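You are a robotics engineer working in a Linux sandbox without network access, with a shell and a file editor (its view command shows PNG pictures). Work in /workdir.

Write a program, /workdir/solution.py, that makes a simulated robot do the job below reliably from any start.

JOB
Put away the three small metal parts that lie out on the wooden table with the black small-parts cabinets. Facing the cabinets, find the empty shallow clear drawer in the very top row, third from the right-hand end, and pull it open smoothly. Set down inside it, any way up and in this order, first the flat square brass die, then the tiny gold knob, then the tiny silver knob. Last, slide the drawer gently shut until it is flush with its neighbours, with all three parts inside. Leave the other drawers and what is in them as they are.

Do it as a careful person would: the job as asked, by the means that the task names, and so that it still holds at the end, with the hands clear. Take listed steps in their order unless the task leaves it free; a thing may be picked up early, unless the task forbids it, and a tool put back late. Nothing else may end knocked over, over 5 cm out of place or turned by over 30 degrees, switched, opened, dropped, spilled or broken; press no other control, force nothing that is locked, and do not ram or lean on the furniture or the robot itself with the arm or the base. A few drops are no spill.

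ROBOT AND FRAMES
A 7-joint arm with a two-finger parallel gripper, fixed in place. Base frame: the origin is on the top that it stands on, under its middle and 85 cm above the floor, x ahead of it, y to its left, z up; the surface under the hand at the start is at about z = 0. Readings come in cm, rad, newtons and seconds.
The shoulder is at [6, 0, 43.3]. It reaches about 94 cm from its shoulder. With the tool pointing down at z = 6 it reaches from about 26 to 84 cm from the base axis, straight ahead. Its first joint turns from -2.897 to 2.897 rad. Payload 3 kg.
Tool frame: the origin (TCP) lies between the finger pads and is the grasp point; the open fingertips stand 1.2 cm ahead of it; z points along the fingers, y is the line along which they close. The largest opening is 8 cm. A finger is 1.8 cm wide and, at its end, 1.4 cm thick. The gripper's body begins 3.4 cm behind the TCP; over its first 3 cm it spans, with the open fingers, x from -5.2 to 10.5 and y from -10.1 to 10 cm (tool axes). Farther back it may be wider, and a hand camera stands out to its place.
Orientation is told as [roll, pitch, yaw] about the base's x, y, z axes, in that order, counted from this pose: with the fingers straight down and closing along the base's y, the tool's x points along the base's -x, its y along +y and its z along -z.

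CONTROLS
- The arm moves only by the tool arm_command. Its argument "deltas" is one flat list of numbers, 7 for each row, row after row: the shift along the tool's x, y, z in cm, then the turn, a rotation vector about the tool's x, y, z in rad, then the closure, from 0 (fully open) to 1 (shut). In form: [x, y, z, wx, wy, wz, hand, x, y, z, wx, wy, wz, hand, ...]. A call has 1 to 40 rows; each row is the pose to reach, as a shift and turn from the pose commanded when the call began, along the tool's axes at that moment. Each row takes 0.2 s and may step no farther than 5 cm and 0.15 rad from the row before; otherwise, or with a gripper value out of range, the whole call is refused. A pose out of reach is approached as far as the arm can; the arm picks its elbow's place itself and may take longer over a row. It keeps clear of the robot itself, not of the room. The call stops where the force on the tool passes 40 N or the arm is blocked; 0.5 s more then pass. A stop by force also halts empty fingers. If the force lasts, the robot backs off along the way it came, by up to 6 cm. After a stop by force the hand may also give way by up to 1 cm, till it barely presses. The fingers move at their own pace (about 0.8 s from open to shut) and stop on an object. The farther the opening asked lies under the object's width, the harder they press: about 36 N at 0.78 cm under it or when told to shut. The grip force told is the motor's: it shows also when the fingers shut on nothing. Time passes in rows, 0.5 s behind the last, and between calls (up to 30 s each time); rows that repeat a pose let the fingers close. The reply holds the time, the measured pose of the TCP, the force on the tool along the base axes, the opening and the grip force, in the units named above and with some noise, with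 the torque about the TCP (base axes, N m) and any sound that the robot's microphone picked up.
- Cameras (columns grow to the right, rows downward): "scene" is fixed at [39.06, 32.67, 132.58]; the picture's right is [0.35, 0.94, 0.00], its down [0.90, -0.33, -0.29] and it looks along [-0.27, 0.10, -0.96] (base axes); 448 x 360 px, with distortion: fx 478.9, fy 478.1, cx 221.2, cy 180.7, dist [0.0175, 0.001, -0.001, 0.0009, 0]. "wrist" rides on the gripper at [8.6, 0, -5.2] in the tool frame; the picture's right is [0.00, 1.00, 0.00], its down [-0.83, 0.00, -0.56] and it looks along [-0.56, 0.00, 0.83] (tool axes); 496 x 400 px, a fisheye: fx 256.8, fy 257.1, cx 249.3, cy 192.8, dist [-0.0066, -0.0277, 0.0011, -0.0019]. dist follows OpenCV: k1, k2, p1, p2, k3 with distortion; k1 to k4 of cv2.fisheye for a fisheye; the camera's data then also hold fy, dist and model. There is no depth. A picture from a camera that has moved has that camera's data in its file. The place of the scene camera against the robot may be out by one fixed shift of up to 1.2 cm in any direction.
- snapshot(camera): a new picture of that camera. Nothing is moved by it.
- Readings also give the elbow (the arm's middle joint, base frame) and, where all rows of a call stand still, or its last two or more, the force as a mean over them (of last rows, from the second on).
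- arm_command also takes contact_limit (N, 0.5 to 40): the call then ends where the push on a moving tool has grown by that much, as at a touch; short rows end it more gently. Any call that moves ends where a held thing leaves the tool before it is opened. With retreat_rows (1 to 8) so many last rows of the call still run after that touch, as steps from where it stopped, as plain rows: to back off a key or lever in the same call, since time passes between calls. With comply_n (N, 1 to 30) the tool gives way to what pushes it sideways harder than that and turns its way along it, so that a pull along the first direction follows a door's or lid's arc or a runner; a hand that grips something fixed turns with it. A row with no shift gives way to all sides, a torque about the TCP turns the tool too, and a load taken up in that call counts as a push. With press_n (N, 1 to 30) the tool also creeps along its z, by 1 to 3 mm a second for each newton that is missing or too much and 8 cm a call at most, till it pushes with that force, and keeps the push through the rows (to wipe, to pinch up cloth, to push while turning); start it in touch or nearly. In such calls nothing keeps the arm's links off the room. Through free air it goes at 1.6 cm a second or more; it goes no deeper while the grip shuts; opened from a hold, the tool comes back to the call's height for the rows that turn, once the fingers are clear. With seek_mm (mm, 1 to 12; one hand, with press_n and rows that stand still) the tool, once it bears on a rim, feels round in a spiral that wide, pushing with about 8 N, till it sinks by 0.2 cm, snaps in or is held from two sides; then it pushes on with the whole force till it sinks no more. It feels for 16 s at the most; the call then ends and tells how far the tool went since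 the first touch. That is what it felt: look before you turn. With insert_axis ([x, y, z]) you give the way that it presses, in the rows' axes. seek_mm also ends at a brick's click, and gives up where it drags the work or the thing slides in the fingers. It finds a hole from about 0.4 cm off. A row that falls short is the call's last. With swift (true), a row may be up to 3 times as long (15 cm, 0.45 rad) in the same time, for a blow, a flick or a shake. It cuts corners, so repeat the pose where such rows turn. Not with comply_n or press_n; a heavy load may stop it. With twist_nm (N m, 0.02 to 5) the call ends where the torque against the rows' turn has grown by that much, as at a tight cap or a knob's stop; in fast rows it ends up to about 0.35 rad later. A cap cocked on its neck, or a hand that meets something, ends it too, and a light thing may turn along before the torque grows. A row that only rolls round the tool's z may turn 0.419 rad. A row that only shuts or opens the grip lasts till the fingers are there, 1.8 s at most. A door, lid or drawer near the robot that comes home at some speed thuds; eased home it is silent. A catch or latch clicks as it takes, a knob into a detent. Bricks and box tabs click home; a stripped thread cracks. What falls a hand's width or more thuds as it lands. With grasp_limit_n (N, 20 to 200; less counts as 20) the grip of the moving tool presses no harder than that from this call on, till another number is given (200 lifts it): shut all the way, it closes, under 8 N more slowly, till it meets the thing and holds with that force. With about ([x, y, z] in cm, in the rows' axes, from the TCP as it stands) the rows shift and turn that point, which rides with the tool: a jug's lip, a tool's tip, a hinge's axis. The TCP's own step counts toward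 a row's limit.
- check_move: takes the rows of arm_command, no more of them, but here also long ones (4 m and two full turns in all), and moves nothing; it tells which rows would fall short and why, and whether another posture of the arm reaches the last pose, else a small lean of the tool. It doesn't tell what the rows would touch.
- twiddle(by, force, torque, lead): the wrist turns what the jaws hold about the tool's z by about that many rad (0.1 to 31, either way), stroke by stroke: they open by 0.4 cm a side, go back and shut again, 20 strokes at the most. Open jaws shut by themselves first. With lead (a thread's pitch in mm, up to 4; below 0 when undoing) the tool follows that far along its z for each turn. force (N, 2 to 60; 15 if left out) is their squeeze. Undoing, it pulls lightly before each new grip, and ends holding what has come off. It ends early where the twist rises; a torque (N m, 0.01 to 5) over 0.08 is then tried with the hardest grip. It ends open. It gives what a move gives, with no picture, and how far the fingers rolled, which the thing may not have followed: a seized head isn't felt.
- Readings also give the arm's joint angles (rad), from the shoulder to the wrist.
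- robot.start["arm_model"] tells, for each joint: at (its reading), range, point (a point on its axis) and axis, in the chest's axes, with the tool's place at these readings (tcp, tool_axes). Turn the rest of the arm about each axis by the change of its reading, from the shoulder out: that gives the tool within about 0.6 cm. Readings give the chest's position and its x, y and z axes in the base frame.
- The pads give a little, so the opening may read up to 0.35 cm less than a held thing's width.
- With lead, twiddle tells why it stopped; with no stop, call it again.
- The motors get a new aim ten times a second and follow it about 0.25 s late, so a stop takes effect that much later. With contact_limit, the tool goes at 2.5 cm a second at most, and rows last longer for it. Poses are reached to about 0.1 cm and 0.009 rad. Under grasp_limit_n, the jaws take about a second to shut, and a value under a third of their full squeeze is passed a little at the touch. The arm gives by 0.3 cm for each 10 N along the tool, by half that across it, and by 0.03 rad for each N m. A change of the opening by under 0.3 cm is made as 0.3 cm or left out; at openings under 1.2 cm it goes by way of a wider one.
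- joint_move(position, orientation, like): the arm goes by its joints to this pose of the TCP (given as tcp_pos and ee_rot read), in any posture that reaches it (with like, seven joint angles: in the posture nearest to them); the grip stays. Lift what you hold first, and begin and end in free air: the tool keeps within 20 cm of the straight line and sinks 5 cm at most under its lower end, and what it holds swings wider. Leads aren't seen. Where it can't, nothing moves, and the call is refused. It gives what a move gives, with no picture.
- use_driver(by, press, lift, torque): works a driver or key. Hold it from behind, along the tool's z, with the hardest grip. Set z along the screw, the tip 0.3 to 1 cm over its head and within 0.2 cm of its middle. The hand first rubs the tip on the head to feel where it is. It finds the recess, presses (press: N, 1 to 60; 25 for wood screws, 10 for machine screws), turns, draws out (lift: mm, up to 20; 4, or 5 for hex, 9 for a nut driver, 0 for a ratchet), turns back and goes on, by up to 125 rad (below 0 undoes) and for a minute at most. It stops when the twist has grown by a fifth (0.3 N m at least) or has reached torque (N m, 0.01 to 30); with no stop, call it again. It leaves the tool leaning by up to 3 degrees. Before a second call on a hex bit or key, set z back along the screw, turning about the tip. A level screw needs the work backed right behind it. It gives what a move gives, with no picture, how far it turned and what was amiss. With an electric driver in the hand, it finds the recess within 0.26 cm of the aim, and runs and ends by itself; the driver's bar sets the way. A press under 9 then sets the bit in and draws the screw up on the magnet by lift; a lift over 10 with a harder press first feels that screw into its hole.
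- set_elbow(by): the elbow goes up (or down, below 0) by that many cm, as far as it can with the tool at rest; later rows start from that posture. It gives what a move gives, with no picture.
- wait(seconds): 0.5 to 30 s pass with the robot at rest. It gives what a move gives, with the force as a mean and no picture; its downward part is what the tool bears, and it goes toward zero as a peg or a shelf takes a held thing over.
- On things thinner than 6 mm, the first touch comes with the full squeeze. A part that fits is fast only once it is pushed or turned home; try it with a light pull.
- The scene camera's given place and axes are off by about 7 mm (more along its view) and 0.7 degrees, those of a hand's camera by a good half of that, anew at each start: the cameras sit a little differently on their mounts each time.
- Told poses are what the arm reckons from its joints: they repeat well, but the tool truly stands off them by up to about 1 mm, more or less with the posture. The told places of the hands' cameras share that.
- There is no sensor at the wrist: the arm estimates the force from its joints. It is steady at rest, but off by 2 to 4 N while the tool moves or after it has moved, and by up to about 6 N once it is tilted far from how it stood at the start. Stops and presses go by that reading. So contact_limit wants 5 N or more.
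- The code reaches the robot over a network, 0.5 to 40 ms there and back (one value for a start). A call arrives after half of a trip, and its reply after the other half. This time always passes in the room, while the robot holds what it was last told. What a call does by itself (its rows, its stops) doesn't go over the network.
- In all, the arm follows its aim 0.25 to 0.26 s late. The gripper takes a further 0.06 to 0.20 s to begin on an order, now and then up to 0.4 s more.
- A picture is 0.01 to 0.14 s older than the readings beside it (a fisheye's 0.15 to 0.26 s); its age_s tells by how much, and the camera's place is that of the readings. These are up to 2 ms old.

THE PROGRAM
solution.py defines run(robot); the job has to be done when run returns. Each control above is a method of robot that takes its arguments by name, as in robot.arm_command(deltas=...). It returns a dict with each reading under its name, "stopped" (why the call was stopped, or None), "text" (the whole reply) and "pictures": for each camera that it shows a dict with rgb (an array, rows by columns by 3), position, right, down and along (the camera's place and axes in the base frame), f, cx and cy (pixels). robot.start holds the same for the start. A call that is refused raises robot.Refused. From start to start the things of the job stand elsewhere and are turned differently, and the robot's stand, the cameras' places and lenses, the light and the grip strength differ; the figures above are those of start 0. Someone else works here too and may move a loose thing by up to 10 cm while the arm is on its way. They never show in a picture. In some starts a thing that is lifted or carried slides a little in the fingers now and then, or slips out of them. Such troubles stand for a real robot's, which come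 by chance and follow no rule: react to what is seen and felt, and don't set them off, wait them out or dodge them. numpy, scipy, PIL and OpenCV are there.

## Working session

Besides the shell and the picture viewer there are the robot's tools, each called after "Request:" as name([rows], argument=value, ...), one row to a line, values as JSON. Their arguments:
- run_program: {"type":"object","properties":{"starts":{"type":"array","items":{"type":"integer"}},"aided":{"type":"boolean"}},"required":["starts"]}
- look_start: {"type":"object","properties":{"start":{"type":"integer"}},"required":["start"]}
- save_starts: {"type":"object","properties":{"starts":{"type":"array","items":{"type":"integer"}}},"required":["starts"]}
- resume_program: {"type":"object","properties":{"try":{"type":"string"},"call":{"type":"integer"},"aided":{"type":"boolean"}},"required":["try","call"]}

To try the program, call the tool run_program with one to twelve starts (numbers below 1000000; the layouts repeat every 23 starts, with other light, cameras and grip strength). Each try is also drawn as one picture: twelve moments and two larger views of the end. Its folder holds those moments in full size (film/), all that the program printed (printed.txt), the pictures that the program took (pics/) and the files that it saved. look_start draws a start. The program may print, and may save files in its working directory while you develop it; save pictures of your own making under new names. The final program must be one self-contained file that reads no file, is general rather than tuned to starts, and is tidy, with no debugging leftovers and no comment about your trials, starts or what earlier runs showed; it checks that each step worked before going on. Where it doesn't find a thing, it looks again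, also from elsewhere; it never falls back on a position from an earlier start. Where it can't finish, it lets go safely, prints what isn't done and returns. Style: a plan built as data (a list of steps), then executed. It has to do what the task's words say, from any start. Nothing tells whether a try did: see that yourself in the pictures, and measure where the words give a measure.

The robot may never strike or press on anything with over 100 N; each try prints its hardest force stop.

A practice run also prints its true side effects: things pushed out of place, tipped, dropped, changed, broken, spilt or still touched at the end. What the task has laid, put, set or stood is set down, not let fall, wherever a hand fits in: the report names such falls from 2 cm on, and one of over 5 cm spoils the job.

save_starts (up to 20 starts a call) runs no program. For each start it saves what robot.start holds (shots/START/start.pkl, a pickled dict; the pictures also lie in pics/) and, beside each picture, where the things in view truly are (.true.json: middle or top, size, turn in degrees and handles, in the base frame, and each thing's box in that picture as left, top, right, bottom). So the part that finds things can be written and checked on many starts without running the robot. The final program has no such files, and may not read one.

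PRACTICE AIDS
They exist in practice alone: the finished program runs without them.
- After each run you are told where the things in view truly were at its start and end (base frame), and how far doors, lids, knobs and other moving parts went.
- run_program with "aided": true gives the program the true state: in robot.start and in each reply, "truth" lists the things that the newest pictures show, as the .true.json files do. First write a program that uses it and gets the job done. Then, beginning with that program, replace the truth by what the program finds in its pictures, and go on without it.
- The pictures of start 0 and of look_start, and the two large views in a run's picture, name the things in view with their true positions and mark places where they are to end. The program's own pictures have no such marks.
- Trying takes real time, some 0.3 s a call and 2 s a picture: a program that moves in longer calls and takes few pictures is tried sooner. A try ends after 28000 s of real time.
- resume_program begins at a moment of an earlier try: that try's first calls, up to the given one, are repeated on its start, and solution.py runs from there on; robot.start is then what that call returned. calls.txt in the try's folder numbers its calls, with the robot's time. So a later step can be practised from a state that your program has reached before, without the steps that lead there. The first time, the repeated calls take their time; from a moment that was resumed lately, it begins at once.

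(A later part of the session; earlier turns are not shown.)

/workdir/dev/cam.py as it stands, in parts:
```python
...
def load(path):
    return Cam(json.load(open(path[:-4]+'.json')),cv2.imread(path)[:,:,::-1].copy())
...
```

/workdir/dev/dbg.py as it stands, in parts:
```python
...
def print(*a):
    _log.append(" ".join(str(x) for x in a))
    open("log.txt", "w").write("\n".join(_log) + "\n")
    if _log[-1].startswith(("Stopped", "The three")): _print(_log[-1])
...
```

```bash
cd /workdir; cat src/d_cam.py src/e_cabinet.py src/f_parts.py
```

```text
# ---------------------------------------------------------------- cameras

class Picture:
    """A picture with the camera that took it. `mount` corrects the camera's told place and axes."""

    def __init__(self, data, mount=np.zeros(6)):
        self.data = data
        self.rgb = data["rgb"]
        told = np.array([data["right"], data["down"], data["along"]], float)
        self.position = np.array(data["position"], float) + mount[:3] @ told
        self.axes = turn(mount[3:]) @ told
        self.focal = np.array([data["f"], data.get("fy", data["f"])])
        self.centre = np.array([data["cx"], data["cy"]])
        self.dist = np.array(data.get("dist", np.zeros(5)), float)
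        self.fisheye = data.get("model") == "fisheye"

    def bend(self, angle):
        k, a = self.dist, angle * angle
        return 1 + a * (k[0] + a * (k[1] + a * (k[2] + a * k[3])))

    def project(self, points):
        p = (np.asarray(points, float) - self.position) @ self.axes.T
        if self.fisheye:
            r = np.hypot(p[..., 0], p[..., 1]) + 1e-9
            angle = np.minimum(np.arctan2(r, p[..., 2]), 1.45)
            flat = p[..., :2] * (angle * self.bend(angle) / r)[..., None]
        else:
            x, y = np.moveaxis(np.clip(p[..., :2] / np.maximum(p[..., 2:], 1e-3), -1.5, 1.5), -1, 0)
            k1, k2, p1, p2, k3 = self.dist
            r = x * x + y * y
            g = 1 + r * (k1 + r * (k2 + r * k3))
            flat = np.stack([x * g + 2 * p1 * x * y + p2 * (r + 2 * x * x),
                             y * g + p1 * (r + 2 * y * y) + 2 * p2 * x * y], -1)
        return flat * self.focal + self.centre

    def rays(self, pixels):
        flat = (np.asarray(pixels, float) - self.centre) / self.focal
        if self.fisheye:
            r = np.linalg.norm(flat, axis=-1, keepdims=True) + 1e-9
            angle = r
            for _ in range(10):
                angle = r / self.bend(angle)
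            return np.concatenate([flat * np.sin(angle) / r, np.cos(angle)], -1) @ self.axes
        flat = cv2.undistortPoints(flat.reshape(-1, 1, 2), np.eye(3), self.dist).reshape(flat.shape)
        return unit(np.concatenate([flat, np.ones(flat.shape[:-1] + (1,))], -1)) @ self.axes

    def at_height(self, pixels, z):
        rays = self.rays(pixels)
        return self.position + rays * (z - self.position[2]) / np.minimum(rays[..., 2:], -1e-3)

    def sample(self, image, points):
        """Values of an image of this picture's size where a grid of points shows in it."""
        pixels = self.project(points).astype(np.float32)
        return cv2.remap(image, pixels[..., 0], pixels[..., 1], cv2.INTER_LINEAR)

    def shows(self, pixels):
        """Whether pixels lie in the picture, clear of the fisheye's rim and of the open hand."""
        x, y = pixels[..., 0], pixels[..., 1]
        height, width = self.rgb.shape[:2]
        inside = (x > 3) & (y > 3) & (x < width - 4) & (y < height - 4)
        if not self.fisheye:
            return inside
        side = abs(x - self.centre[0])
        y = y - self.centre[1]
        return inside & (np.hypot(side, y) < 245) & (y < 150 - side ** 2 / 1100) & ((y < 45) | (side < 65))

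    def past_robot(self, points, q):
        """Whether the lines of sight to points miss the arm and its stand."""
        rays, distance = unit(points - self.position), np.linalg.norm(points - self.position, axis=1)
        keep = ARM_BALLS if self.fisheye else slice(None)
        offset = ball_centres(q)[keep] - self.position
        along = rays @ offset.T
        arm = (along > 0) & ((offset ** 2).sum(1) - along ** 2 < (BALL_RADIUS[keep] + 1) ** 2)
        free = ~(arm & (along < distance[:, None])).any(1)
        posts = [np.array([[x - r, y - r, PLATE[1, 2]], [x + r, y + r, top]]) for x, y, r, top in POSTS[1:]]
        for box in [PLATE + [[-0.4], [0.4]]] + posts:
            free &= box_entry(self.position, rays, *box)[0] > distance
        return free


HAND_CAMERA = np.array([8.6, -0.1, -5.2])
HAND_CAMERA_AXES = np.array([[0, 1, 0], [-0.829, 0, -0.559], [-0.559, 0, 0.829]])


def viewpoint(eye, target, upward):
    """The tool pose that puts the hand camera at `eye`, facing `target`, with `upward` at the top."""
    along = unit(target - eye)
    right = unit(np.cross(along, upward))
    axes = np.array([right, np.cross(along, right), along]).T @ unit(HAND_CAMERA_AXES)
    return eye - axes @ HAND_CAMERA, axes


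# ---------------------------------------------------------------- finding the cabinets

# Odds of a dark, a wooden and a grey pixel on: the background, the table, a cabinet's shell, its front.
SURFACE_ODDS = np.log([[0.15, 0.08, 0.77], [0.05, 0.87, 0.08], [0.92, 0.03, 0.05], [0.20, 0.10, 0.70]])


def sorted_pixels(picture, q):
    """Rays of a spread of pixels off the robot, and whether each is dark (0), wooden (1) or grey (2)."""
    height, width = picture.rgb.shape[:2]
    pixels = np.stack(np.meshgrid(np.arange(4, width, 5), np.arange(4, height, 5)), -1).reshape(-1, 2)
    pixels = pixels[picture.shows(pixels)]
    rays = picture.rays(pixels)
    free = picture.past_robot(picture.position + 500 * rays, q)
    pixels, rays = pixels[free], rays[free]
    colour = cv2.blur(picture.rgb.astype(np.float32), (5, 5))[pixels[:, 1], pixels[:, 0]] + 4
    light = colour.mean(1) / np.percentile(colour.mean(1), 85)
    warmth = np.log(colour[:, 0] / colour[:, 2])
    wooden = warmth > np.percentile(warmth[light > 0.6], 15) + 0.2
    return rays, np.where(light < 0.27, 0, np.where(wooden, 1, 2))


def locate_roughly(views):
    """The cabinet frame that explains the pictures best, and how much better than no furniture."""
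    rng = np.random.default_rng(0)
    samples = []
    for picture, q in views:
        rays, kinds = sorted_pixels(picture, q)
        order = rng.permutation(len(kinds))
        gain = (SURFACE_ODDS - SURFACE_ODDS[0])[:, kinds[order]]
        samples.append((picture.position, rays[order].astype(np.float32), gain))

    def fit(yaw, stands, count):
        """Mean gain in odds for each place of the robot's base in the cabinet frame."""
        axes, total = turn([0, 0, yaw]), 0
        for position, rays, gain in samples:
            origin = (position @ axes + np.c_[stands, np.zeros(len(stands))])[:, None]
            local = rays[:count] @ axes
            surface = np.isfinite(box_entry(origin, local, TABLE[0] * (1, 1, 0.1), TABLE[1])[0]).astype(int)
            nearest = np.inf
            for box in CABINETS:
                distance, face = box_entry(origin, local, *box)
                surface = np.where(distance < nearest, 2 + (face == 1), surface)
                nearest = np.minimum(nearest, distance)
            total = total + gain[surface, np.arange(len(local))].mean(1)
        return total / len(samples)

    stands = np.array(list(itertools.product(np.arange(-65, 31, 5.0), np.arange(-42, -17, 8.0))))
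    trials = []
    for yaw in np.arange(0, 2 * np.pi, 0.13):
        gains = fit(yaw, stands, 500)
        trials.append((gains.max(), *stands[gains.argmax()], yaw * 40))
    fits = [minimize(lambda x: -fit(x[2] / 40, x[None, :2], 6000)[0], guess[1:], method="Nelder-Mead",
                     options={"initial_simplex": guess[1:] + 3 * np.eye(4, 3), "xatol": 0.1, "fatol": 1e-3})
            for guess in sorted(trials)[-3:]]
    best = min(fits, key=lambda result: result.fun)
    yaw = best.x[2] / 40
    x, y, _ = -turn([0, 0, yaw]) @ (*best.x[:2], 0)
    return Frame(x, y, yaw), -best.fun


def find_bars(picture, cabinet, reach):
    """Where pieces of the dark bars between the drawers show: (pixel, point on the bar, its direction)."""
    across, found = np.array([1.0, 0, 0]), []
    pieces = ([((x, BAR_DEPTH, z), across, UP, 1.6) for x in UPRIGHT_BARS for z in ROWS]
              + [((x, BAR_DEPTH, z), UP, across, 2.8) for z in LEVEL_BARS for x in COLUMNS])
    grey = picture.rgb.astype(np.float32).mean(2)
    eye = cabinet.to_local(picture.position)
    offsets = np.arange(-reach - 1.2, reach + 1.21, 0.05)
    for point, normal, along, half in pieces:
        point = np.array(point)
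        grid = cabinet.to_base(point + offsets[:, None] * normal + np.linspace(-half, half, 13)[:, None, None] * along)
        pixels = picture.project(grid)
        if not picture.shows(pixels).all() or np.linalg.norm(pixels[6, 20] - pixels[6, 0]) < 3:
            continue
        profile = picture.sample(grey, grid).mean(0)
        k = 24 + profile[24:-24].argmin()
        sides = [profile[k::-1], profile[k:]]
        light = [np.percentile(side, 80) for side in sides]
        if profile[k] > 0.7 * min(light):
            continue
        edges = []
        for side, level in zip(sides, profile[k] + 0.55 * (np.array(light) - profile[k])):
            i = np.argmax(side > level)
            edges.append(0.05 * np.interp(level, side[i - 1:i + 1], [i - 1, i]))
        if not 0.5 < sum(edges) < 1.9:
            continue
        offset = offsets[k] + (edges[1] - edges[0]) / 2
        if along is UP:  # the drawers' sides show through their fronts and shift the bar toward the viewer
            offset -= 0.14 * np.tanh((eye[0] - point[0]) / -eye[1] / 0.08)
        found.append((picture.project(cabinet.to_base(point + offset * normal)), point, along))
    return found


def locate_exactly(cabinet, shots, mount):
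    """Fit the cabinet frame and the hand camera's mount to the bars seen in several hand pictures.

    Returns both, and the number of bar pieces that agree with the fit.
    """
    x = np.r_[cabinet.pose, mount]
    for reach in (2.0, 1.0, 0.6):
        seen = [(shot, find_bars(Picture(shot, x[3:]), Frame(*x[:3]), reach)) for shot in shots]
        seen = [(shot, *map(np.array, zip(*bars))) for shot, bars in seen if bars]
        if not seen:
            return cabinet, mount, 0

        def misses(x):
            frame, parts = Frame(*x[:3]), []
            for shot, pixels, points, directions in seen:
                picture = Picture(shot, x[3:])
                planes = unit(np.cross(frame.to_base(points) - picture.position, directions @ frame.axes.T))
                parts.append((planes * picture.rays(pixels)).sum(1) * picture.focal[0])
            return np.concatenate(parts + [x[3:6] * 1.5, x[6:] * 60])

        fit = least_squares(misses, x, loss="soft_l1", f_scale=0.4)
        x = fit.x
    return Frame(*x[:3]), x[3:], int((abs(fit.fun[:-6]) < 0.8).sum())


# ---------------------------------------------------------------- finding the parts

DIE_HALF, DIE_THICKNESS = 2.0, 1.2
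KNOB_RADIUS, BALL_HEIGHT = 0.75, 1.45
YELLOWNESS = {"die": 1, "gold": 1, "silver": -1}

# `centre` is the middle of the die or of a knob's ball. `angle` is the turn of the die, the
# direction of a lying knob's foot, or None for a standing knob.
Part = collections.namedtuple("Part", "kind centre angle score")


def circle(count):
    angles = np.arange(count) * 2 * np.pi / count
    return np.c_[np.cos(angles), np.sin(angles)]


def disc(centre, normal, radius):
    first = unit(np.cross(normal, (0.3, 0.5, 0.1)))
    return centre + radius * circle(20) @ np.array([first, np.cross(normal, first)])


def solids(part, eye):
    """Point sets whose outlines together make the outline of the part as seen from `eye`."""
    if part.kind == "die":
        corners = np.array(list(itertools.product((-1, 1), repeat=3))) * (DIE_HALF, DIE_HALF, DIE_THICKNESS / 2)
        return [part.centre + corners @ turn(np.radians(part.angle) * UP).T]
    foot = -UP if part.angle is None else turn(np.radians(part.angle) * UP)[:, 0]
    return [disc(part.centre, unit(part.centre - eye), KNOB_RADIUS),
            np.vstack([disc(part.centre + depth * foot, foot, radius) for depth, radius in ((1.45, 0.7), (1.2, 0.66))])]


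def read_pixels(image, pixels):
    flat = pixels.reshape(-1, pixels.shape[-2], 2).astype(np.float32)
    values = [cv2.remap(image, part[..., 0], part[..., 1], cv2.INTER_LINEAR, borderMode=cv2.BORDER_REPLICATE)
              for part in np.array_split(flat, len(flat) // 30000 + 1)]
    return np.concatenate(values).reshape(pixels.shape[:-1] + image.shape[2:])


class TableView:
    """A hand picture of the table, in terms of how each pixel differs from the wood.

    `looks` holds two channels: yellowness beyond that of equally bright wood, and brightness.
    """

    def __init__(self, picture, q, cabinet):
        self.picture, self.q, self.cabinet = picture, q, cabinet
        rgb = cv2.GaussianBlur(picture.rgb.astype(np.float32), (0, 0), 0.7)
        light = rgb[..., :2].mean(2)
        yellow = (light - rgb[..., 2]) / (light + 12)
        pixels = np.indices(light.shape[::-1]).T[::2, ::2]
        table = self.sees(picture.at_height(pixels.reshape(-1, 2), 0.0)).reshape(pixels.shape[:2])
        self.table = cv2.resize(table.astype(np.float32), light.shape[::-1])
        x, y = pixels[table].T
        tint = np.median(yellow)
        if len(x) > 200:
            wood = np.c_[light[y, x], yellow[y, x]][yellow[y, x] > 0.6 * np.percentile(yellow[y, x], 70)]
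            curve = [np.median(group, 0) for group in np.array_split(wood[wood[:, 0].argsort()], 8)]
            tint = np.interp(light, *np.transpose(curve))
        self.looks = np.dstack([(yellow - tint) / 0.25, np.log(light + 12) / 0.9]).astype(np.float32)

    def on_table(self, points):
        inside = box_distance(self.cabinet.to_local(points)[..., :2], TABLE[0, :2], TABLE[1, :2] * (1, 0)) < -0.3
        return inside & (np.hypot(points[..., 0], points[..., 1]) > POSTS[0][2])

    def sees(self, points):
        """Whether points are in plain view, with the table behind them."""
        eye = self.picture.position
        behind = eye + (points - eye) * eye[2] / (eye[2] - points[:, 2:])
        seen = self.on_table(behind) & self.picture.shows(self.picture.project(points))
        seen[seen] = self.picture.past_robot(points[seen], self.q)
        return seen

    def standing_out(self, kind, centres):
        """How much a patch at each centre differs, as that part would, from nearly all of a ring around it."""
        if kind == "die":
            inner, outer = (self.picture.project(centres[:, None] + np.c_[r * circle(12), np.zeros(12)])
                            for r in (1.6, 3.9))
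        else:
            pixels = self.picture.project(centres)[:, None]
            scale = self.picture.focal[0] / np.linalg.norm(centres - self.picture.position, axis=1)[:, None, None]
            inner = pixels + scale * np.vstack([0.5 * circle(8), 0.25 * circle(4)])
            outer = pixels + scale * 1.9 * circle(12)
        patch = np.median(read_pixels(self.looks, inner), 1)[:, None]
        yellow, light = np.moveaxis(patch - read_pixels(cv2.blur(self.looks, (3, 3)), outer), -1, 0)
        sign = YELLOWNESS[kind]
        contrast = np.maximum(sign * yellow, 0) + 0.5 * abs(light) * (sign * patch[..., 0] > 0.15)
        backed = read_pixels(self.table, outer) > 0.5
        lowest = np.sort(np.where(backed, contrast, 9), 1)
        return np.where(backed.sum(1) > 8, lowest[:, 1:4].mean(1), lowest[:, :3].mean(1) * (backed.sum(1) > 4))

    def bare(self, points):
        """Whether the table is bare wood at all of these points that are in view."""
        points = points[self.sees(points)]
        return not len(points) or self.picture.sample(self.looks, points[None])[0, :, 0].min() > -0.25

    def matched(self, part, reach):
        """The part shifted by up to `reach` to where its outline has the most contrast."""
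        picture = self.picture
        scale = picture.focal[0] / np.linalg.norm(part.centre - picture.position)
        hulls = [cv2.convexHull(picture.project(solid).astype(np.float32))[:, 0]
                 for solid in solids(part, picture.position)]
        inner, outer = [], []
        for hull in hulls:
            loop = np.vstack([hull, hull[:1]])
            run = np.r_[0, np.linalg.norm(np.diff(loop, axis=0), axis=1).cumsum()]
            marks = np.linspace(0, run[-1], 36 if part.kind == "die" else 24, endpoint=False)
            before, after = (np.transpose([np.interp((marks + d) % run[-1], run, side) for side in loop.T])
                             for d in (-0.5, 0.5))
            outward = unit(after - before) @ [[0, -1], [1, 0]] * (1.2 + 0.05 * scale)
            for point, step in zip((before + after) / 2, outward):
                if all(cv2.pointPolygonTest(other, (point + step).tolist(), True) < -1 for other in hulls):
                    inner.append(point - step)
                    outer.append(point + step)
        offsets = np.linspace(-reach, reach, 25) * scale
        shifts = np.stack(np.meshgrid(offsets, offsets), -1).reshape(-1, 1, 2)
        step = read_pixels(self.looks, inner + shifts) - read_pixels(self.looks, outer + shifts)
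        yellow = YELLOWNESS[part.kind] * step[..., 0]
        score = np.tanh(np.maximum(yellow, -0.3 * yellow) + 0.8 * abs(step[..., 1])).mean(1)
        pixel = picture.project(part.centre) + shifts[score.argmax(), 0]
        return part._replace(centre=picture.at_height(pixel, part.centre[2]), score=score.max())

    def fit(self, kind, near):
        """The exact pose of a part that shows near a point."""
        pixel = self.picture.project(near)
        if kind == "die":
            guesses = [(DIE_THICKNESS / 2, angle) for angle in range(0, 90, 6)]
        else:
            guesses = [(BALL_HEIGHT, None)] + [(KNOB_RADIUS, angle) for angle in range(0, 360, 20)]
        fits = [self.matched(Part(kind, self.picture.at_height(pixel, z), angle, 0), 1.5) for z, angle in guesses]
        best = max(fits, key=lambda part: part.score * (1.08 if part.angle is None else 1))
        angles = [None] if best.angle is None else best.angle + np.arange(-5, 6) * (1 if kind == "die" else 3)
        return max((self.matched(best._replace(angle=angle), 0.25) for angle in angles), key=lambda part: part.score)


def sightings(views, kind):
    """The likeliest places of a part on the table, as (strength, point), over all views that show them."""
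    height, step = (1.0, 0.5) if kind == "die" else (BALL_HEIGHT, 0.3)
    xs, ys = np.arange(TABLE[0, 0], TABLE[1, 0], step), np.arange(TABLE[0, 1], -1, step)
    grid = views[0].cabinet.to_base(np.stack(np.meshgrid(xs, ys, [height]), -1).reshape(-1, 3))
    total, weight = np.zeros((2, len(grid)))
    for view in views:
        distance = np.linalg.norm(grid - view.picture.position, axis=1)
        seen = distance < 60
        seen[seen] = view.sees(grid[seen])
        if seen.any():
            score = np.zeros(len(grid))
            score[seen] = view.standing_out(kind, grid[seen])
            share = seen * np.minimum(2, (35 / distance) ** 2)
            total += share * np.minimum(ndimage.maximum_filter(score.reshape(len(ys), -1), 3).ravel(), 1.5)
            weight += share
    strength = ndimage.uniform_filter((total / (weight + 0.3)).reshape(len(ys), -1), 3).ravel()
    found = []
    for _ in range(5):
        best = strength.argmax()
        found.append((strength[best], grid[best]))
        strength = strength * (np.linalg.norm(grid - grid[best], axis=1) > 2.5)
    return found


def spot(views, kind, ignored, least):
    """The best-supported pose of a part in these views, leaving out the (point, radius) in `ignored`."""
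    best = None
    for strength, point in sightings(views, kind):
        showing = [view for view in views if view.sees(point[None])[0]]
        if strength < least or not showing or any(np.linalg.norm((point - p)[:2]) < r for p, r in ignored):
            continue
        part = max((view.fit(kind, point) for view in showing), key=lambda part: part.score)
        if strength * part.score > least:
            least, best = strength * part.score, part
    return best
```

```bash
cd /workdir; cat dev/mk.sh dev/x.sh dev/dbg.py dev/xbase.py dev/log.sh dev/show.py; cat dev/e7.py
```

```text
#!/bin/bash
# debug build: prints go to log.txt
cd /workdir
( cat src/*.py; cat dev/dbg.py ) > solution.py
python3 -m py_compile solution.py
#!/bin/bash
cd /workdir
( cat src/*.py; cat dev/dbg.py; cat dev/xbase.py; cat $1 ) > solution.py
python3 -m py_compile solution.py


np.set_printoptions(precision=2, suppress=True, linewidth=200)
_print = print
_log = []
def print(*a):
    _log.append(" ".join(str(x) for x in a))
    open("log.txt", "w").write("\n".join(_log) + "\n")
    if _log[-1].startswith(("Stopped", "The three")): _print(_log[-1])
_snap = Arm.snapshot
def _snapshot(self, camera="wrist"):
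    import pickle
    shot = _snap(self, camera)
    _shots.append((shot, self.q, self.width, len(_log)))
    pickle.dump(_shots, open("shots.pkl", "wb"))
    return shot
_shots = []
Arm.snapshot = _snapshot
_note = Arm.note
def _note2(self, reply):
    _note(self, reply)
    if self.stopped: print("  !", reply.get("clock"), self.stopped, self.position, self.width)
    if "heard" in reply.get("text", "") or "sound" in reply.get("text", ""): print("  ~", reply.get("clock"), [l for l in reply["text"].split("\n") if "heard" in l or "sound" in l])
Arm.note = _note2


def xjob(robot, frame=(30.2, 32.15, 0)):
    job = Job(robot)
    job.arm.planner = Planner(Frame(*frame))
    job.use_frame(Frame(*frame))
    job.arm.planner.margin = 2.5
    return job, job.arm
def skewed(t, rho=0, psi=0):
    return tool_axes(180 + psi, t) @ turn([np.radians(rho), 0, 0])
def limit(arm, p0, R, d, n=39):
    """first row that falls short when going from p0 along d"""
    import re
    rv = rotvec_of(arm.axes.T @ R)
    rows = [np.r_[(p0 + d * i - arm.position) @ arm.axes, rv, arm.closure] for i in range(n)]
    text = arm.robot.check_move(deltas=np.ravel(rows).tolist())["text"]
    m = re.search(r"fall short: row (\d+)", text)
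    if not m: return None, text
    k = int(m.group(1)) - 1
    s = re.search(r"\(row \d+: (.*?); short by ([\d.]+)", text)
    return p0 + d * k, s.groups() if s else text
def truth(arm, name=None):
    arm.rest()
    r = arm.robot.snapshot(camera="wrist")
    _shots.append((r["pictures"]["wrist"], arm.q, arm.width, len(_log)))
    import pickle; pickle.dump(_shots, open("shots.pkl", "wb"))
    T = r["truth"]["things"] if isinstance(r["truth"], dict) else r["truth"]
    T = [t for t in T if t["name"] in ("brass die", "lid knob")]
    for t in T: print("   T", t)
    return T
def through(arm, poses, step=0.25, **kw):
    path, last = [], (arm.position, arm.axes)
    for p in poses:
        path += poses_between(last, p, step, 0.04); last = p
    rows = [np.r_[(p - arm.position) @ arm.axes, rotvec_of(arm.axes.T @ R), arm.closure] for p, R in path]
    print("rows", len(rows))
    arm.note(arm.robot.arm_command(deltas=np.ravel(rows).tolist(), **kw))
    print(arm.position, arm.force)
#!/bin/bash
for d in "$@"; do echo "== $d"; sed -e 's/stopped in row [0-9]*: the force on the tool changed by as much as was asked; the commanded pose now lies on the row.s line, as far along as the tool got/TOUCH/g; s/np\.\(float\|int\)[0-9]*//g; s/Part(kind=//g; s/array//g; s/centre=//g; s/\([0-9]\.[0-9][0-9]\)[0-9]*/\1/g' /workdir/runs/$d/log.txt | grep -v "^  ! .*TOUCH" | cut -c1-260; done
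import sys; sys.path.insert(0,'/workdir/dev')
from lib import *
run=sys.argv[1]; S=pickle.load(open(f'/workdir/runs/{run}/shots.pkl','rb'))
idx=eval(sys.argv[2]) if len(sys.argv)>2 else range(len(S))
L=[]
for i in idx:
    im=S[i][0]['rgb'].copy(); cv2.putText(im,str(i%len(S)),(5,20),0,0.7,(255,255,0),2); L.append(im)
save('/tmp/s.png',sheet(L,int(sys.argv[3]) if len(sys.argv)>3 else 3)); print(len(S))
def run(robot):
    a=Arm(robot)
    H=np.array([40.2,31.2,56.5]); n=np.array([0,-1.,0]); up=np.array([0,0,1.]); rt=np.array([1.,0,0]); O=np.array([40.2,32.15,0])
    def tilt(d): d=np.radians(d); return frame(-n*np.cos(d)-up*np.sin(d),up*np.cos(d)-n*np.sin(d))
    def jm(p,R,seed=None):
        q,ok=ik(np.array(p,float),R,a.r['joint angles'] if seed is None else seed); a.jm(p,R,q[0])
    def probe(name,p,v,g=None,L=3):
        a.go(p,g=g,hold=3); r=a.go(a.p+np.array(v)*L,step=L/39,contact_limit=5); print('PROBE',name,np.round(r['tcp_pos']-O,2),r['ft_force'],r['ft_torque'],bool(r['stopped']),[t['now'] for t in robot.snapshot(camera='wrist')['truth'] if t['name']=='third top second small parts cabinet drawer'] if 0 else ''); a.go(p)
    a.go(H+n*14,tilt(30)); a.go(H+n*5,tilt(15))
    probe('front',O+n*3.2+up*54.6,-n,g=1)
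    probe('tab',O+n*4.2+up*56.7,-n,g=1)
    a.go(g=0,hold=4)
    a.go(H+n*0.7,step=1); a.go(g=1,hold=5,grasp_limit_n=40)
    a.go(a.p+n*11.5,step=0.6); r=a.go(a.p+n*2,step=0.06,contact_limit=5); print('PROBE end',r['tcp_pos']-H-n*0.7,r['ft_force'])
    a.go(g=0,hold=4); a.go(a.p+n*3); a.go(a.p+up*10)
    a.go(O+n*7+up*66,frame(-up,-rt),g=1)
    probe('top',O-n*3+up*63,-up,g=1); a.go(O+n*7+up*66)
    probe('along w4',O+n*6.5+up*58,-up,g=0.5)
    probe('along w4 side',O+n*6.5+up*57.5,rt,g=0.5,L=4)
    a.go(O+n*7+up*66); a.go(R=frame(-up,n))
    probe('across w1.6',O+n*8+up*58,-up,g=0.8,L=3.9)
    probe('across w1.6 side',O+n*8+up*56.3,rt,g=0.8,L=2)
    probe('across w1.6 side',O+n*8+up*56.3,-rt,g=0.8,L=2)
    a.go(O+n*8+up*62)
    probe('across w4',O+n*8+up*60,-up,g=0.5,L=3.9)
    a.go(O+n*7+up*66)
```

```bash
cd /workdir; ls runs; ls runs/025_start43 runs/017_start43; ls /tmp/*.py 2>/dev/null; sed -n '/^def through/,$p' solution.py
```

```text
002_start1
004_start3
005_start3
007_start2
007_start20
008_start3
009_start3
010_start6
011_start3
012_start0
012_start12
012_start18
012_start2
013_start11
013_start12
013_start18
013_start20
013_start33
013_start4
013_start45
013_start7
014_start3
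015_start0
015_start1
015_start12
015_start18
015_start9
016_start7
017_start43
018_start43
019_start43
020_start43
021_start43
022_start43
023_start43
024_start43
025_start43
runs/017_start43:
calls.txt
film
film.png
log.txt
pics
printed.txt
shots.pkl
solution.py

runs/025_start43:
calls.txt
film
film.png
log.txt
pics
printed.txt
shots.pkl
solution.py
/tmp/drift.py
/tmp/e.py
/tmp/m.py
/tmp/o1.py
/tmp/o2.py
/tmp/o3.py
/tmp/stat.py
/tmp/t1.py
/tmp/t10.py
/tmp/t11.py
/tmp/t2.py
/tmp/t3.py
/tmp/t4.py
/tmp/t5.py
/tmp/t6.py
/tmp/t7.py
/tmp/t8.py
/tmp/t9.py
def through(arm, poses, step=0.25, **kw):
    path, last = [], (arm.position, arm.axes)
    for p in poses:
        path += poses_between(last, p, step, 0.04); last = p
    rows = [np.r_[(p - arm.position) @ arm.axes, rotvec_of(arm.axes.T @ R), arm.closure] for p, R in path]
    print("rows", len(rows))
    arm.note(arm.robot.arm_command(deltas=np.ravel(rows).tolist(), **kw))
    print(arm.position, arm.force)
def run(robot):
    job, arm = xjob(robot)
    arm.closure = 1 - 4.8 / 8
    arm.glide(np.array([32, 8, 4.3]), tool_axes(90, 15), eased=True)
    arm.set_fingers(0); arm.glide(arm.position + 5 * UP)
    y = 10.1
    P = lambda t, x, z: (np.array([x, y, z]), skewed(t))
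    pl = arm.planner
    TABLE[1, 2] = -1.2
    r = arm.take_up([(0, [P(80, 27, 10), P(80, 18, 5)], None)]); print(r is not None, arm.q)
    if r is None: return
    truth(arm)
    arm.glide(*P(80, 16, 4.95))
    arm.glide(*P(80, 11.85, 4.9), speed=2); print(arm.position, arm.force)
    through(arm, [P(79, 11.65, 4.48)], 0.12)
    through(arm, [P(79, 19, 4.48)], 0.5)
    arm.glide(*P(80, 18.7, 6))
    arm.glide(*P(80, 26, 8))
    truth(arm)
```

```bash
cd /workdir; cat dev/lib.py dev/data.py; python3 - <<'E'
import pickle
P=pickle.load(open('/workdir/dev/parts.pkl','rb'))
print(type(P)); 
try:
    for k in list(P)[:30]: print(k,P[k])
except Exception as e: print(e, P[:3])
E
```

```text
import sys,glob,json,pickle,os
import numpy as np
np.set_printoptions(precision=2,suppress=True,linewidth=200)
def build(parts=None):
    src=''.join(open(f).read() for f in sorted(glob.glob('/workdir/src/*.py')))
    return src
G={}
exec(compile(build(),'sol','exec'),G)
globals().update({k:v for k,v in G.items() if not k.startswith('__')})
STARTS=sorted(int(s) for s in os.listdir('/workdir/shots'))
def start_of(s): return pickle.load(open(f'/workdir/shots/{s}/start.pkl','rb'))
def things(s):
    T=[]
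    for s2 in STARTS:
        if s2%23!=s%23: continue
        for cam in('scene','wrist'):
            for t in json.load(open(f'/workdir/shots/{s2}/pics/000_{cam}.true.json'))['things']:
                if not any(o['name']==t['name'] and o.get('centre')==t.get('centre') for o in T): T.append(t)
    return T
def true_frame(s):
    t=[t for t in things(s) if t['name'].startswith('third top second')][0]
    n=np.array(t['axis'][:2]); n/=np.linalg.norm(n); O=np.array(t['handles'][0][:2])-0.95*n
    return Frame(O[0],O[1],np.arctan2(n[0],-n[1]))
def load_pic(path,mount=np.zeros(6)):
    d=json.load(open(path[:-4]+'.json')); d['rgb']=cv2.imread(path)[:,:,::-1].copy(); return Picture(d,mount)
def save(path,im): cv2.imwrite(path,np.ascontiguousarray(im[:,:,::-1]) if im.ndim==3 else im)
def sheet(L,cols):
    h=max(i.shape[0] for i in L);w=max(i.shape[1] for i in L)
    L=[cv2.copyMakeBorder(i,0,h-i.shape[0],0,w-i.shape[1],0) for i in L]
    while len(L)%cols: L.append(np.zeros_like(L[0]))
    return np.vstack([np.hstack(L[i:i+cols]) for i in range(0,len(L),cols)])
from lib import *
def survey(s,run='013'):
    f=f'/tmp/sv_{run}_{s}.pkl'
    if os.path.exists(f): 
        shots,parts,pose,m=pickle.load(open(f,'rb')); return shots,parts,Frame(*pose),m
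    shots,parts,pose=pickle.load(open(f'/workdir/runs/{run}_start{s}/survey.pkl','rb'))
    F,m,n=locate_exactly(Frame(*pose),[x[1] for x in shots if x[0][0] in 'ATBCDEF'],np.zeros(6))
    pickle.dump((shots,parts,F.pose,m),open(f,'wb')); return shots,parts,F,m
S8=(12,18,4,11,7,20,33,45)
<class 'dict'>
0 [('brass die', [31.6, 20.6, 0.6], -157.0), ('lid knob', [25.6, 12.2, 1.1], 170.0), ('lid knob', [40.9, 41.1, 1.1], 135.0)]
1 [('brass die', [19.1, -24.3, 0.6], -178.0), ('lid knob', [31.6, -27.8, 1.1], -120.0), ('lid knob', [7.8, -20.0, 1.1], 167.0)]
2 [('brass die', [26.0, -0.2, 0.6], -30.0), ('lid knob', [30.9, -1.8, 1.1], -2.0), ('lid knob', [9.1, 11.6, 1.1], 0)]
3 [('brass die', [38.2, -3.5, 0.6], 38.0), ('lid knob', [29.4, -6.2, 1.1], 80.0), ('lid knob', [25.9, 8.9, 1.1], -74.0)]
4 [('brass die', [25.9, 25.3, 0.6], -48.0), ('lid knob', [26.3, 41.4, 1.1], -50.0), ('lid knob', [29.7, 20.9, 1.1], -100.0)]
5 [('brass die', [33.5, 1.0, 0.6], 45.0), ('lid knob', [54.0, -6.8, 1.1], -155.0), ('lid knob', [53.4, 2.6, 1.1], -31.0)]
6 [('brass die', [20.9, -5.5, 0.6], 18.0), ('lid knob', [39.7, 11.7, 1.1], -146.0), ('lid knob', [11.1, 10.7, 1.1], 69.0)]
7 [('brass die', [37.0, 8.9, 0.6], 156.0), ('lid knob', [11.1, -8.1, 1.1], 27.0), ('lid knob', [16.1, 4.2, 1.1], 61.0)]
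8 [('brass die', [26.4, 14.3, 0.6], -153.0), ('lid knob', [33.2, 27.5, 1.1], 159.0), ('lid knob', [21.8, 36.4, 1.1], -163.0)]
9 [('brass die', [20.9, 33.4, 0.6], -98.0), ('lid knob', [22.2, 19.2, 1.1], 56.0), ('lid knob', [19.9, 14.1, 1.1], -69.0)]
10 [('brass die', [52.3, 39.3, 0.6], -44.0), ('lid knob', [31.7, 42.4, 1.1], -14.0), ('lid knob', [31.6, 20.3, 1.1], 111.0)]
11 [('brass die', [29.5, 23.5, 0.6], 129.0), ('lid knob', [35.9, 38.0, 1.1], -49.0), ('lid knob', [19.4, 22.3, 1.1], -65.0)]
12 [('brass die', [8.8, -40.3, 0.6], -61.0), ('lid knob', [0.0, -21.8, 1.1], 130.0), ('lid knob', [10.9, -21.9, 1.1], -134.0)]
13 [('brass die', [5.0, -33.3, 0.6], -160.0), ('lid knob', [11.6, -20.8, 1.1], -138.0), ('lid knob', [6.8, -39.7, 1.1], 9.0)]
14 [('brass die', [28.3, 2.3, 0.6], 51.0), ('lid knob', [31.9, 9.3, 1.1], 116.0), ('lid knob', [26.1, 7.9, 1.1], 126.0)]
15 [('brass die', [30.8, 30.8, 0.6], -150.0), ('lid knob', [25.5, 18.2, 1.1], -17.0), ('lid knob', [25.4, 38.4, 1.1], -61.0)]
16 [('brass die', [25.3, 26.7, 0.6], 68.0), ('lid knob', [44.3, 33.5, 1.1], -88.0), ('lid knob', [39.6, 44.0, 1.1], 9.0)]
17 [('brass die', [36.5, 7.3, 0.6], -160.0), ('lid knob', [47.8, 0.5, 1.1], 23.0), ('lid knob', [44.6, 11.6, 1.1], 60.0)]
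18 [('brass die', [48.5, -8.8, 0.6], 95.0), ('lid knob', [31.2, 4.3, 1.1], 38.0), ('lid knob', [36.5, 11.9, 1.1], 132.0)]
19 [('brass die', [29.0, -1.2, 0.6], 9.0), ('lid knob', [11.2, -7.9, 1.1], -146.0), ('lid knob', [31.0, -8.3, 1.1], -125.0)]
20 [('brass die', [29.4, -2.2, 0.6], 44.0), ('lid knob', [54.1, 11.9, 1.1], 64.0)]
21 [('brass die', [18.6, 29.5, 0.6], -51.0), ('lid knob', [32.8, 42.3, 1.1], 178.0), ('lid knob', [33.6, 37.5, 1.1], -93.0)]
22 [('brass die', [29.6, 7.8, 0.6], -137.0), ('lid knob', [38.5, 7.9, 1.1], -44.0), ('lid knob', [23.3, 8.2, 1.1], 159.0)]
```

```bash
cd /workdir; for r in 016_start7 017_start43 021_start43; do echo "#### $r"; sed -n '/^def run(robot)/,$p' runs/$r/solution.py | awk 'BEGIN{n=0} /^def run/{n++} n>=2{print}'; dev/log.sh $r | tail -30; done
```

```text
#### 016_start7
def run(robot):
    job, arm = xjob(robot)
    for y in (10.7, 4.2, -8.0):
        print(arm.take_up([(0, [(np.array([24, y, 6.0]), skewed(55)), (np.array([17, y, 2.0]), skewed(55))], None)]) is not None, arm.q)
        for t, z in ((45, 1.8), (55, 2.0), (58, 2.3), (67, 3.4)):
            for rho, psi in ((0, 0), (20, 0), (-20, 0), (0, 10), (0, -10), (0, 30), (0, -30)):
                p, why = limit(arm, np.array([19, y, z]), skewed(t, rho, psi), np.array([-0.25, 0, 0]))
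                print("L", y, t, z, rho, psi, None if p is None else p[0], why if p is not None else "")
L 4.2 67 3.4 0 -30 16.25 ("the arm would meet the robot's body", '0.4')
True [ 0.43  0.74 -0.48  2.58  0.3   0.9  -0.43]
L -8.0 45 1.8 0 0 14.75 ("the arm would meet the robot's body", '0.3')
L -8.0 45 1.8 20 0 17.25 ("the arm would meet the robot's body", '0.3')
L -8.0 45 1.8 -20 0 12.0 ("the arm would meet the robot's body", '0.5')
L -8.0 45 1.8 0 10 14.0 ("the arm would meet the robot's body", '0.5')
L -8.0 45 1.8 0 -10 15.0 ("the arm would meet the robot's body", '0.4')
L -8.0 45 1.8 0 30 17.0 ("the arm would meet the robot's body", '0.4')
L -8.0 45 1.8 0 -30 15.0 ("the arm would meet the robot's body", '0.4')
L -8.0 55 2.0 0 0 12.5 ("the arm would meet the robot's body", '0.5')
L -8.0 55 2.0 20 0 15.25 ("the arm would meet the robot's body", '0.4')
L -8.0 55 2.0 -20 0 11.0 ("the arm would meet the robot's body", '0.4')
L -8.0 55 2.0 0 10 12.75 ("the arm would meet the robot's body", '0.3')
L -8.0 55 2.0 0 -10 12.5 ("the arm would meet the robot's body", '0.5')
L -8.0 55 2.0 0 30 16.0 ("the arm would meet the robot's body", '0.4')
L -8.0 55 2.0 0 -30 13.25 ("the arm would meet the robot's body", '0.4')
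L -8.0 58 2.3 0 0 12.0 ("the arm would meet the robot's body", '0.5')
L -8.0 58 2.3 20 0 14.75 ("the arm would meet the robot's body", '0.3')
L -8.0 58 2.3 -20 0 11.0 ("the arm would meet the robot's body", '0.3')
L -8.0 58 2.3 0 10 12.5 ("the arm would meet the robot's body", '0.5')
L -8.0 58 2.3 0 -10 12.0 ("the arm would meet the robot's body", '0.4')
L -8.0 58 2.3 0 30 16.0 ("the arm would meet the robot's body", '0.3')
L -8.0 58 2.3 0 -30 13.25 ("the arm would meet the robot's body", '0.4')
L -8.0 67 3.4 0 0 12.25 ("the arm would meet the robot's body", '0.4')
L -8.0 67 3.4 20 0 13.75 ("the arm would meet the robot's body", '0.3')
L -8.0 67 3.4 -20 0 11.5 ("the arm would meet the robot's body", '0.5')
L -8.0 67 3.4 0 10 13.0 ("the arm would meet the robot's body", '0.5')
L -8.0 67 3.4 0 -10 12.0 ("the arm would meet the robot's body", '0.5')
L -8.0 67 3.4 0 30 16.25 ("the arm would meet the robot's body", '0.3')
L -8.0 67 3.4 0 -30 13.5 ("the arm would meet the robot's body", '0.5')
#### 017_start43
def run(robot):
    job, arm = xjob(robot)
    arm.set_fingers(8)
    die = np.array([29.4, -2.2, 0.6]); head = 44 + 90
    R = tool_axes(head, 55); ahead = turn(np.radians(head) * UP)[:, 0]
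    p = np.r_[(die - 2.0 * ahead)[:2], 2.0]
    print(arm.take_up([(0, [(p - 7 * R[:, 2] + 2 * UP, R), (p, R)], None)]) is not None)
    T = truth(arm)
    arm.closure = 1 - 6.2 / 8
    arm.glide(p - 3 * R[:, 2], R)
    arm.glide(p, R, speed=2, contact_limit=8)
    arm.set_fingers(0, grasp_limit_n=200)
    print("grip", arm.position, arm.width)
    arm.glide(p + 8 * UP, R)
    truth(arm)
    print(arm.take_up([(0, [(np.array([26, 10.5, 8.0]), skewed(67)), (np.array([20, 10.5, 3.6]), skewed(67))], None)]) is not None, arm.q)
    arm.glide(np.array([26, 10.5, 3.8]))
    truth(arm)
    for t in (60, 63, 65, 67, 70, 73):
        for z in (3.0, 3.3, 3.6, 3.9):
            q, why = limit(arm, np.array([14, 10.5, z]), skewed(t), np.array([-0.1, 0, 0]))
            print("L", t, z, q, why)
   T {'name': 'lid knob', 'centre': [8.4, 10.0, 1.1], 'size': [1.6, 1.5, 2.2], 'yaw': 174.0, 'tilt': 0, 'foot_top_z': [0.0, 2.2]}
   T {'name': 'lid knob', 'centre': [54.1, 11.9, 1.1], 'size': [1.6, 1.5, 2.2], 'yaw': 64.0, 'tilt': 0, 'foot_top_z': [0.0, 2.2]}
True [ 0.35  0.7  -0.05  2.38  0.32  1.23 -0.02]
   T {'name': 'brass die', 'centre': [23.7, 10.4, 2.9], 'size': [4.0, 4.0, 1.2], 'yaw': 90.0, 'tilt': 12, 'foot_top_z': [1.9, 3.9]}
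   T {'name': 'lid knob', 'centre': [8.4, 10.0, 1.1], 'size': [1.6, 1.5, 2.2], 'yaw': 174.0, 'tilt': 0, 'foot_top_z': [0.0, 2.2]}
   T {'name': 'lid knob', 'centre': [54.1, 11.9, 1.1], 'size': [1.6, 1.5, 2.2], 'yaw': 64.0, 'tilt': 0, 'foot_top_z': [0.0, 2.2]}
L 60 3.0 [11.7 10.5  3. ] ("the arm would meet the robot's body", '0.3')
L 60 3.3 [12.  10.5  3.3] ("the arm would meet the robot's body", '0.3')
L 60 3.6 [12.2 10.5  3.6] ("the arm would meet the robot's body", '0.3')
L 60 3.9 [12.3 10.5  3.9] ("the arm would meet the robot's body", '0.3')
L 63 3.0 [11.3 10.5  3. ] ("the arm would meet the robot's body", '0.4')
L 63 3.3 [11.7 10.5  3.3] ("the arm would meet the robot's body", '0.3')
L 63 3.6 [12.  10.5  3.6] ("the arm would meet the robot's body", '0.3')
L 63 3.9 [12.1 10.5  3.9] ("the arm would meet the robot's body", '0.3')
L 65 3.0 [11.  10.5  3. ] ("the arm would meet the robot's body", '0.4')
L 65 3.3 [11.4 10.5  3.3] ("the arm would meet the robot's body", '0.4')
L 65 3.6 [11.8 10.5  3.6] ("the arm would meet the robot's body", '0.4')
L 65 3.9 [11.9 10.5  3.9] ("the arm would meet the robot's body", '0.4')
L 67 3.0 [10.7 10.5  3. ] ("the arm would meet the robot's body", '0.4')
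L 67 3.3 [11.2 10.5  3.3] ("the arm would meet the robot's body", '0.4')
L 67 3.6 [11.6 10.5  3.6] ("the arm would meet the robot's body", '0.3')
L 67 3.9 [11.8 10.5  3.9] ("the arm would meet the robot's body", '0.4')
L 70 3.0 [10.2 10.5  3. ] ("the arm would meet the robot's body", '0.3')
L 70 3.3 [10.7 10.5  3.3] ("the arm would meet the robot's body", '0.4')
L 70 3.6 [11.2 10.5  3.6] ("the arm would meet the robot's body", '0.4')
L 70 3.9 [11.6 10.5  3.9] ("the arm would meet the robot's body", '0.3')
L 73 3.0 None every row is in reach
L 73 3.3 [10.2 10.5  3.3] ("the arm would meet the robot's body", '0.3')
L 73 3.6 [10.8 10.5  3.6] ("the arm would meet the robot's body", '0.3')
L 73 3.9 [11.3 10.5  3.9] ("the arm would meet the robot's body", '0.4')
#### 021_start43
def run(robot):
    job, arm = xjob(robot)
    arm.closure = 1
    ct = np.array([-2.0, 0, -1.36]) @ skewed(55)
    spot_ = np.array([32, 8, 2.0])
    opts = []
    for h in range(0, 360, 45):
        R = tool_axes(h, -35); p = spot_ - R @ ct + 0.1 * UP
        R0 = tool_axes(h, 0); p0 = spot_ + 2.3 * UP
        opts.append((0, [(p + 5 * UP, R), (p, R), (p0, R0), (p0 + 5 * UP, R0)], h))
    poses, h = arm.take_up(opts); print(h, arm.q)
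    arm.glide(*poses[1], speed=2, contact_limit=6); print(arm.position, poses[1][0], arm.force)
    arm.set_fingers(4.8); truth(arm)
    arm.glide(*poses[2], eased=True)
    arm.set_fingers(0); print(arm.width)
    arm.glide(*poses[3]); truth(arm)
    print(arm.take_up([(0, [(np.array([26, 10.2, 8.0]), skewed(76)), (np.array([18, 10.2, 4.3]), skewed(76))], None)]) is not None, arm.q)
    arm.glide(np.array([26, 10.2, 4.4]))
    truth(arm)
    for t in (70, 73, 76, 80, 85):
        for z in (3.7, 4.0, 4.3, 4.6, 5.0):
            q, why = limit(arm, np.array([13.5, 10.2, z]), skewed(t), np.array([-0.1, 0, 0]))
            print("L", t, z, q if q is None else q[0] + float(why[1]))
   T {'name': 'lid knob', 'centre': [8.4, 10.0, 1.1], 'size': [1.6, 1.5, 2.2], 'yaw': 174.0, 'tilt': 0, 'foot_top_z': [0.0, 2.2]}
   T {'name': 'lid knob', 'centre': [54.1, 11.9, 1.1], 'size': [1.6, 1.5, 2.2], 'yaw': 64.0, 'tilt': 0, 'foot_top_z': [0.0, 2.2]}
False [-0.49  0.47  0.41  2.76 -1.81  0.19 -3.01]
   T {'name': 'brass die', 'centre': [26.0, 10.3, 2.1], 'size': [4.0, 4.0, 1.2], 'yaw': 0.0, 'tilt': 90, 'foot_top_z': [0.1, 4.1]}
   T {'name': 'lid knob', 'centre': [8.4, 10.0, 1.1], 'size': [1.6, 1.5, 2.2], 'yaw': 174.0, 'tilt': 0, 'foot_top_z': [0.0, 2.2]}
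L 70 3.7 24.0
L 70 4.0 23.9
L 70 4.3 23.9
L 70 4.6 23.8
L 70 5.0 23.1
L 73 3.7 23.9
L 73 4.0 23.2
L 73 4.3 22.8
L 73 4.6 22.7
L 73 5.0 18.5
L 76 3.7 22.8
L 76 4.0 22.3
L 76 4.3 18.8
L 76 4.6 18.7
L 76 5.0 18.7
L 80 3.7 19.2
L 80 4.0 19.2
L 80 4.3 19.2
L 80 4.6 19.2
L 80 5.0 19.2
L 85 3.7 19.6
L 85 4.0 19.6
L 85 4.3 19.6
L 85 4.6 19.6
L 85 5.0 19.6
```

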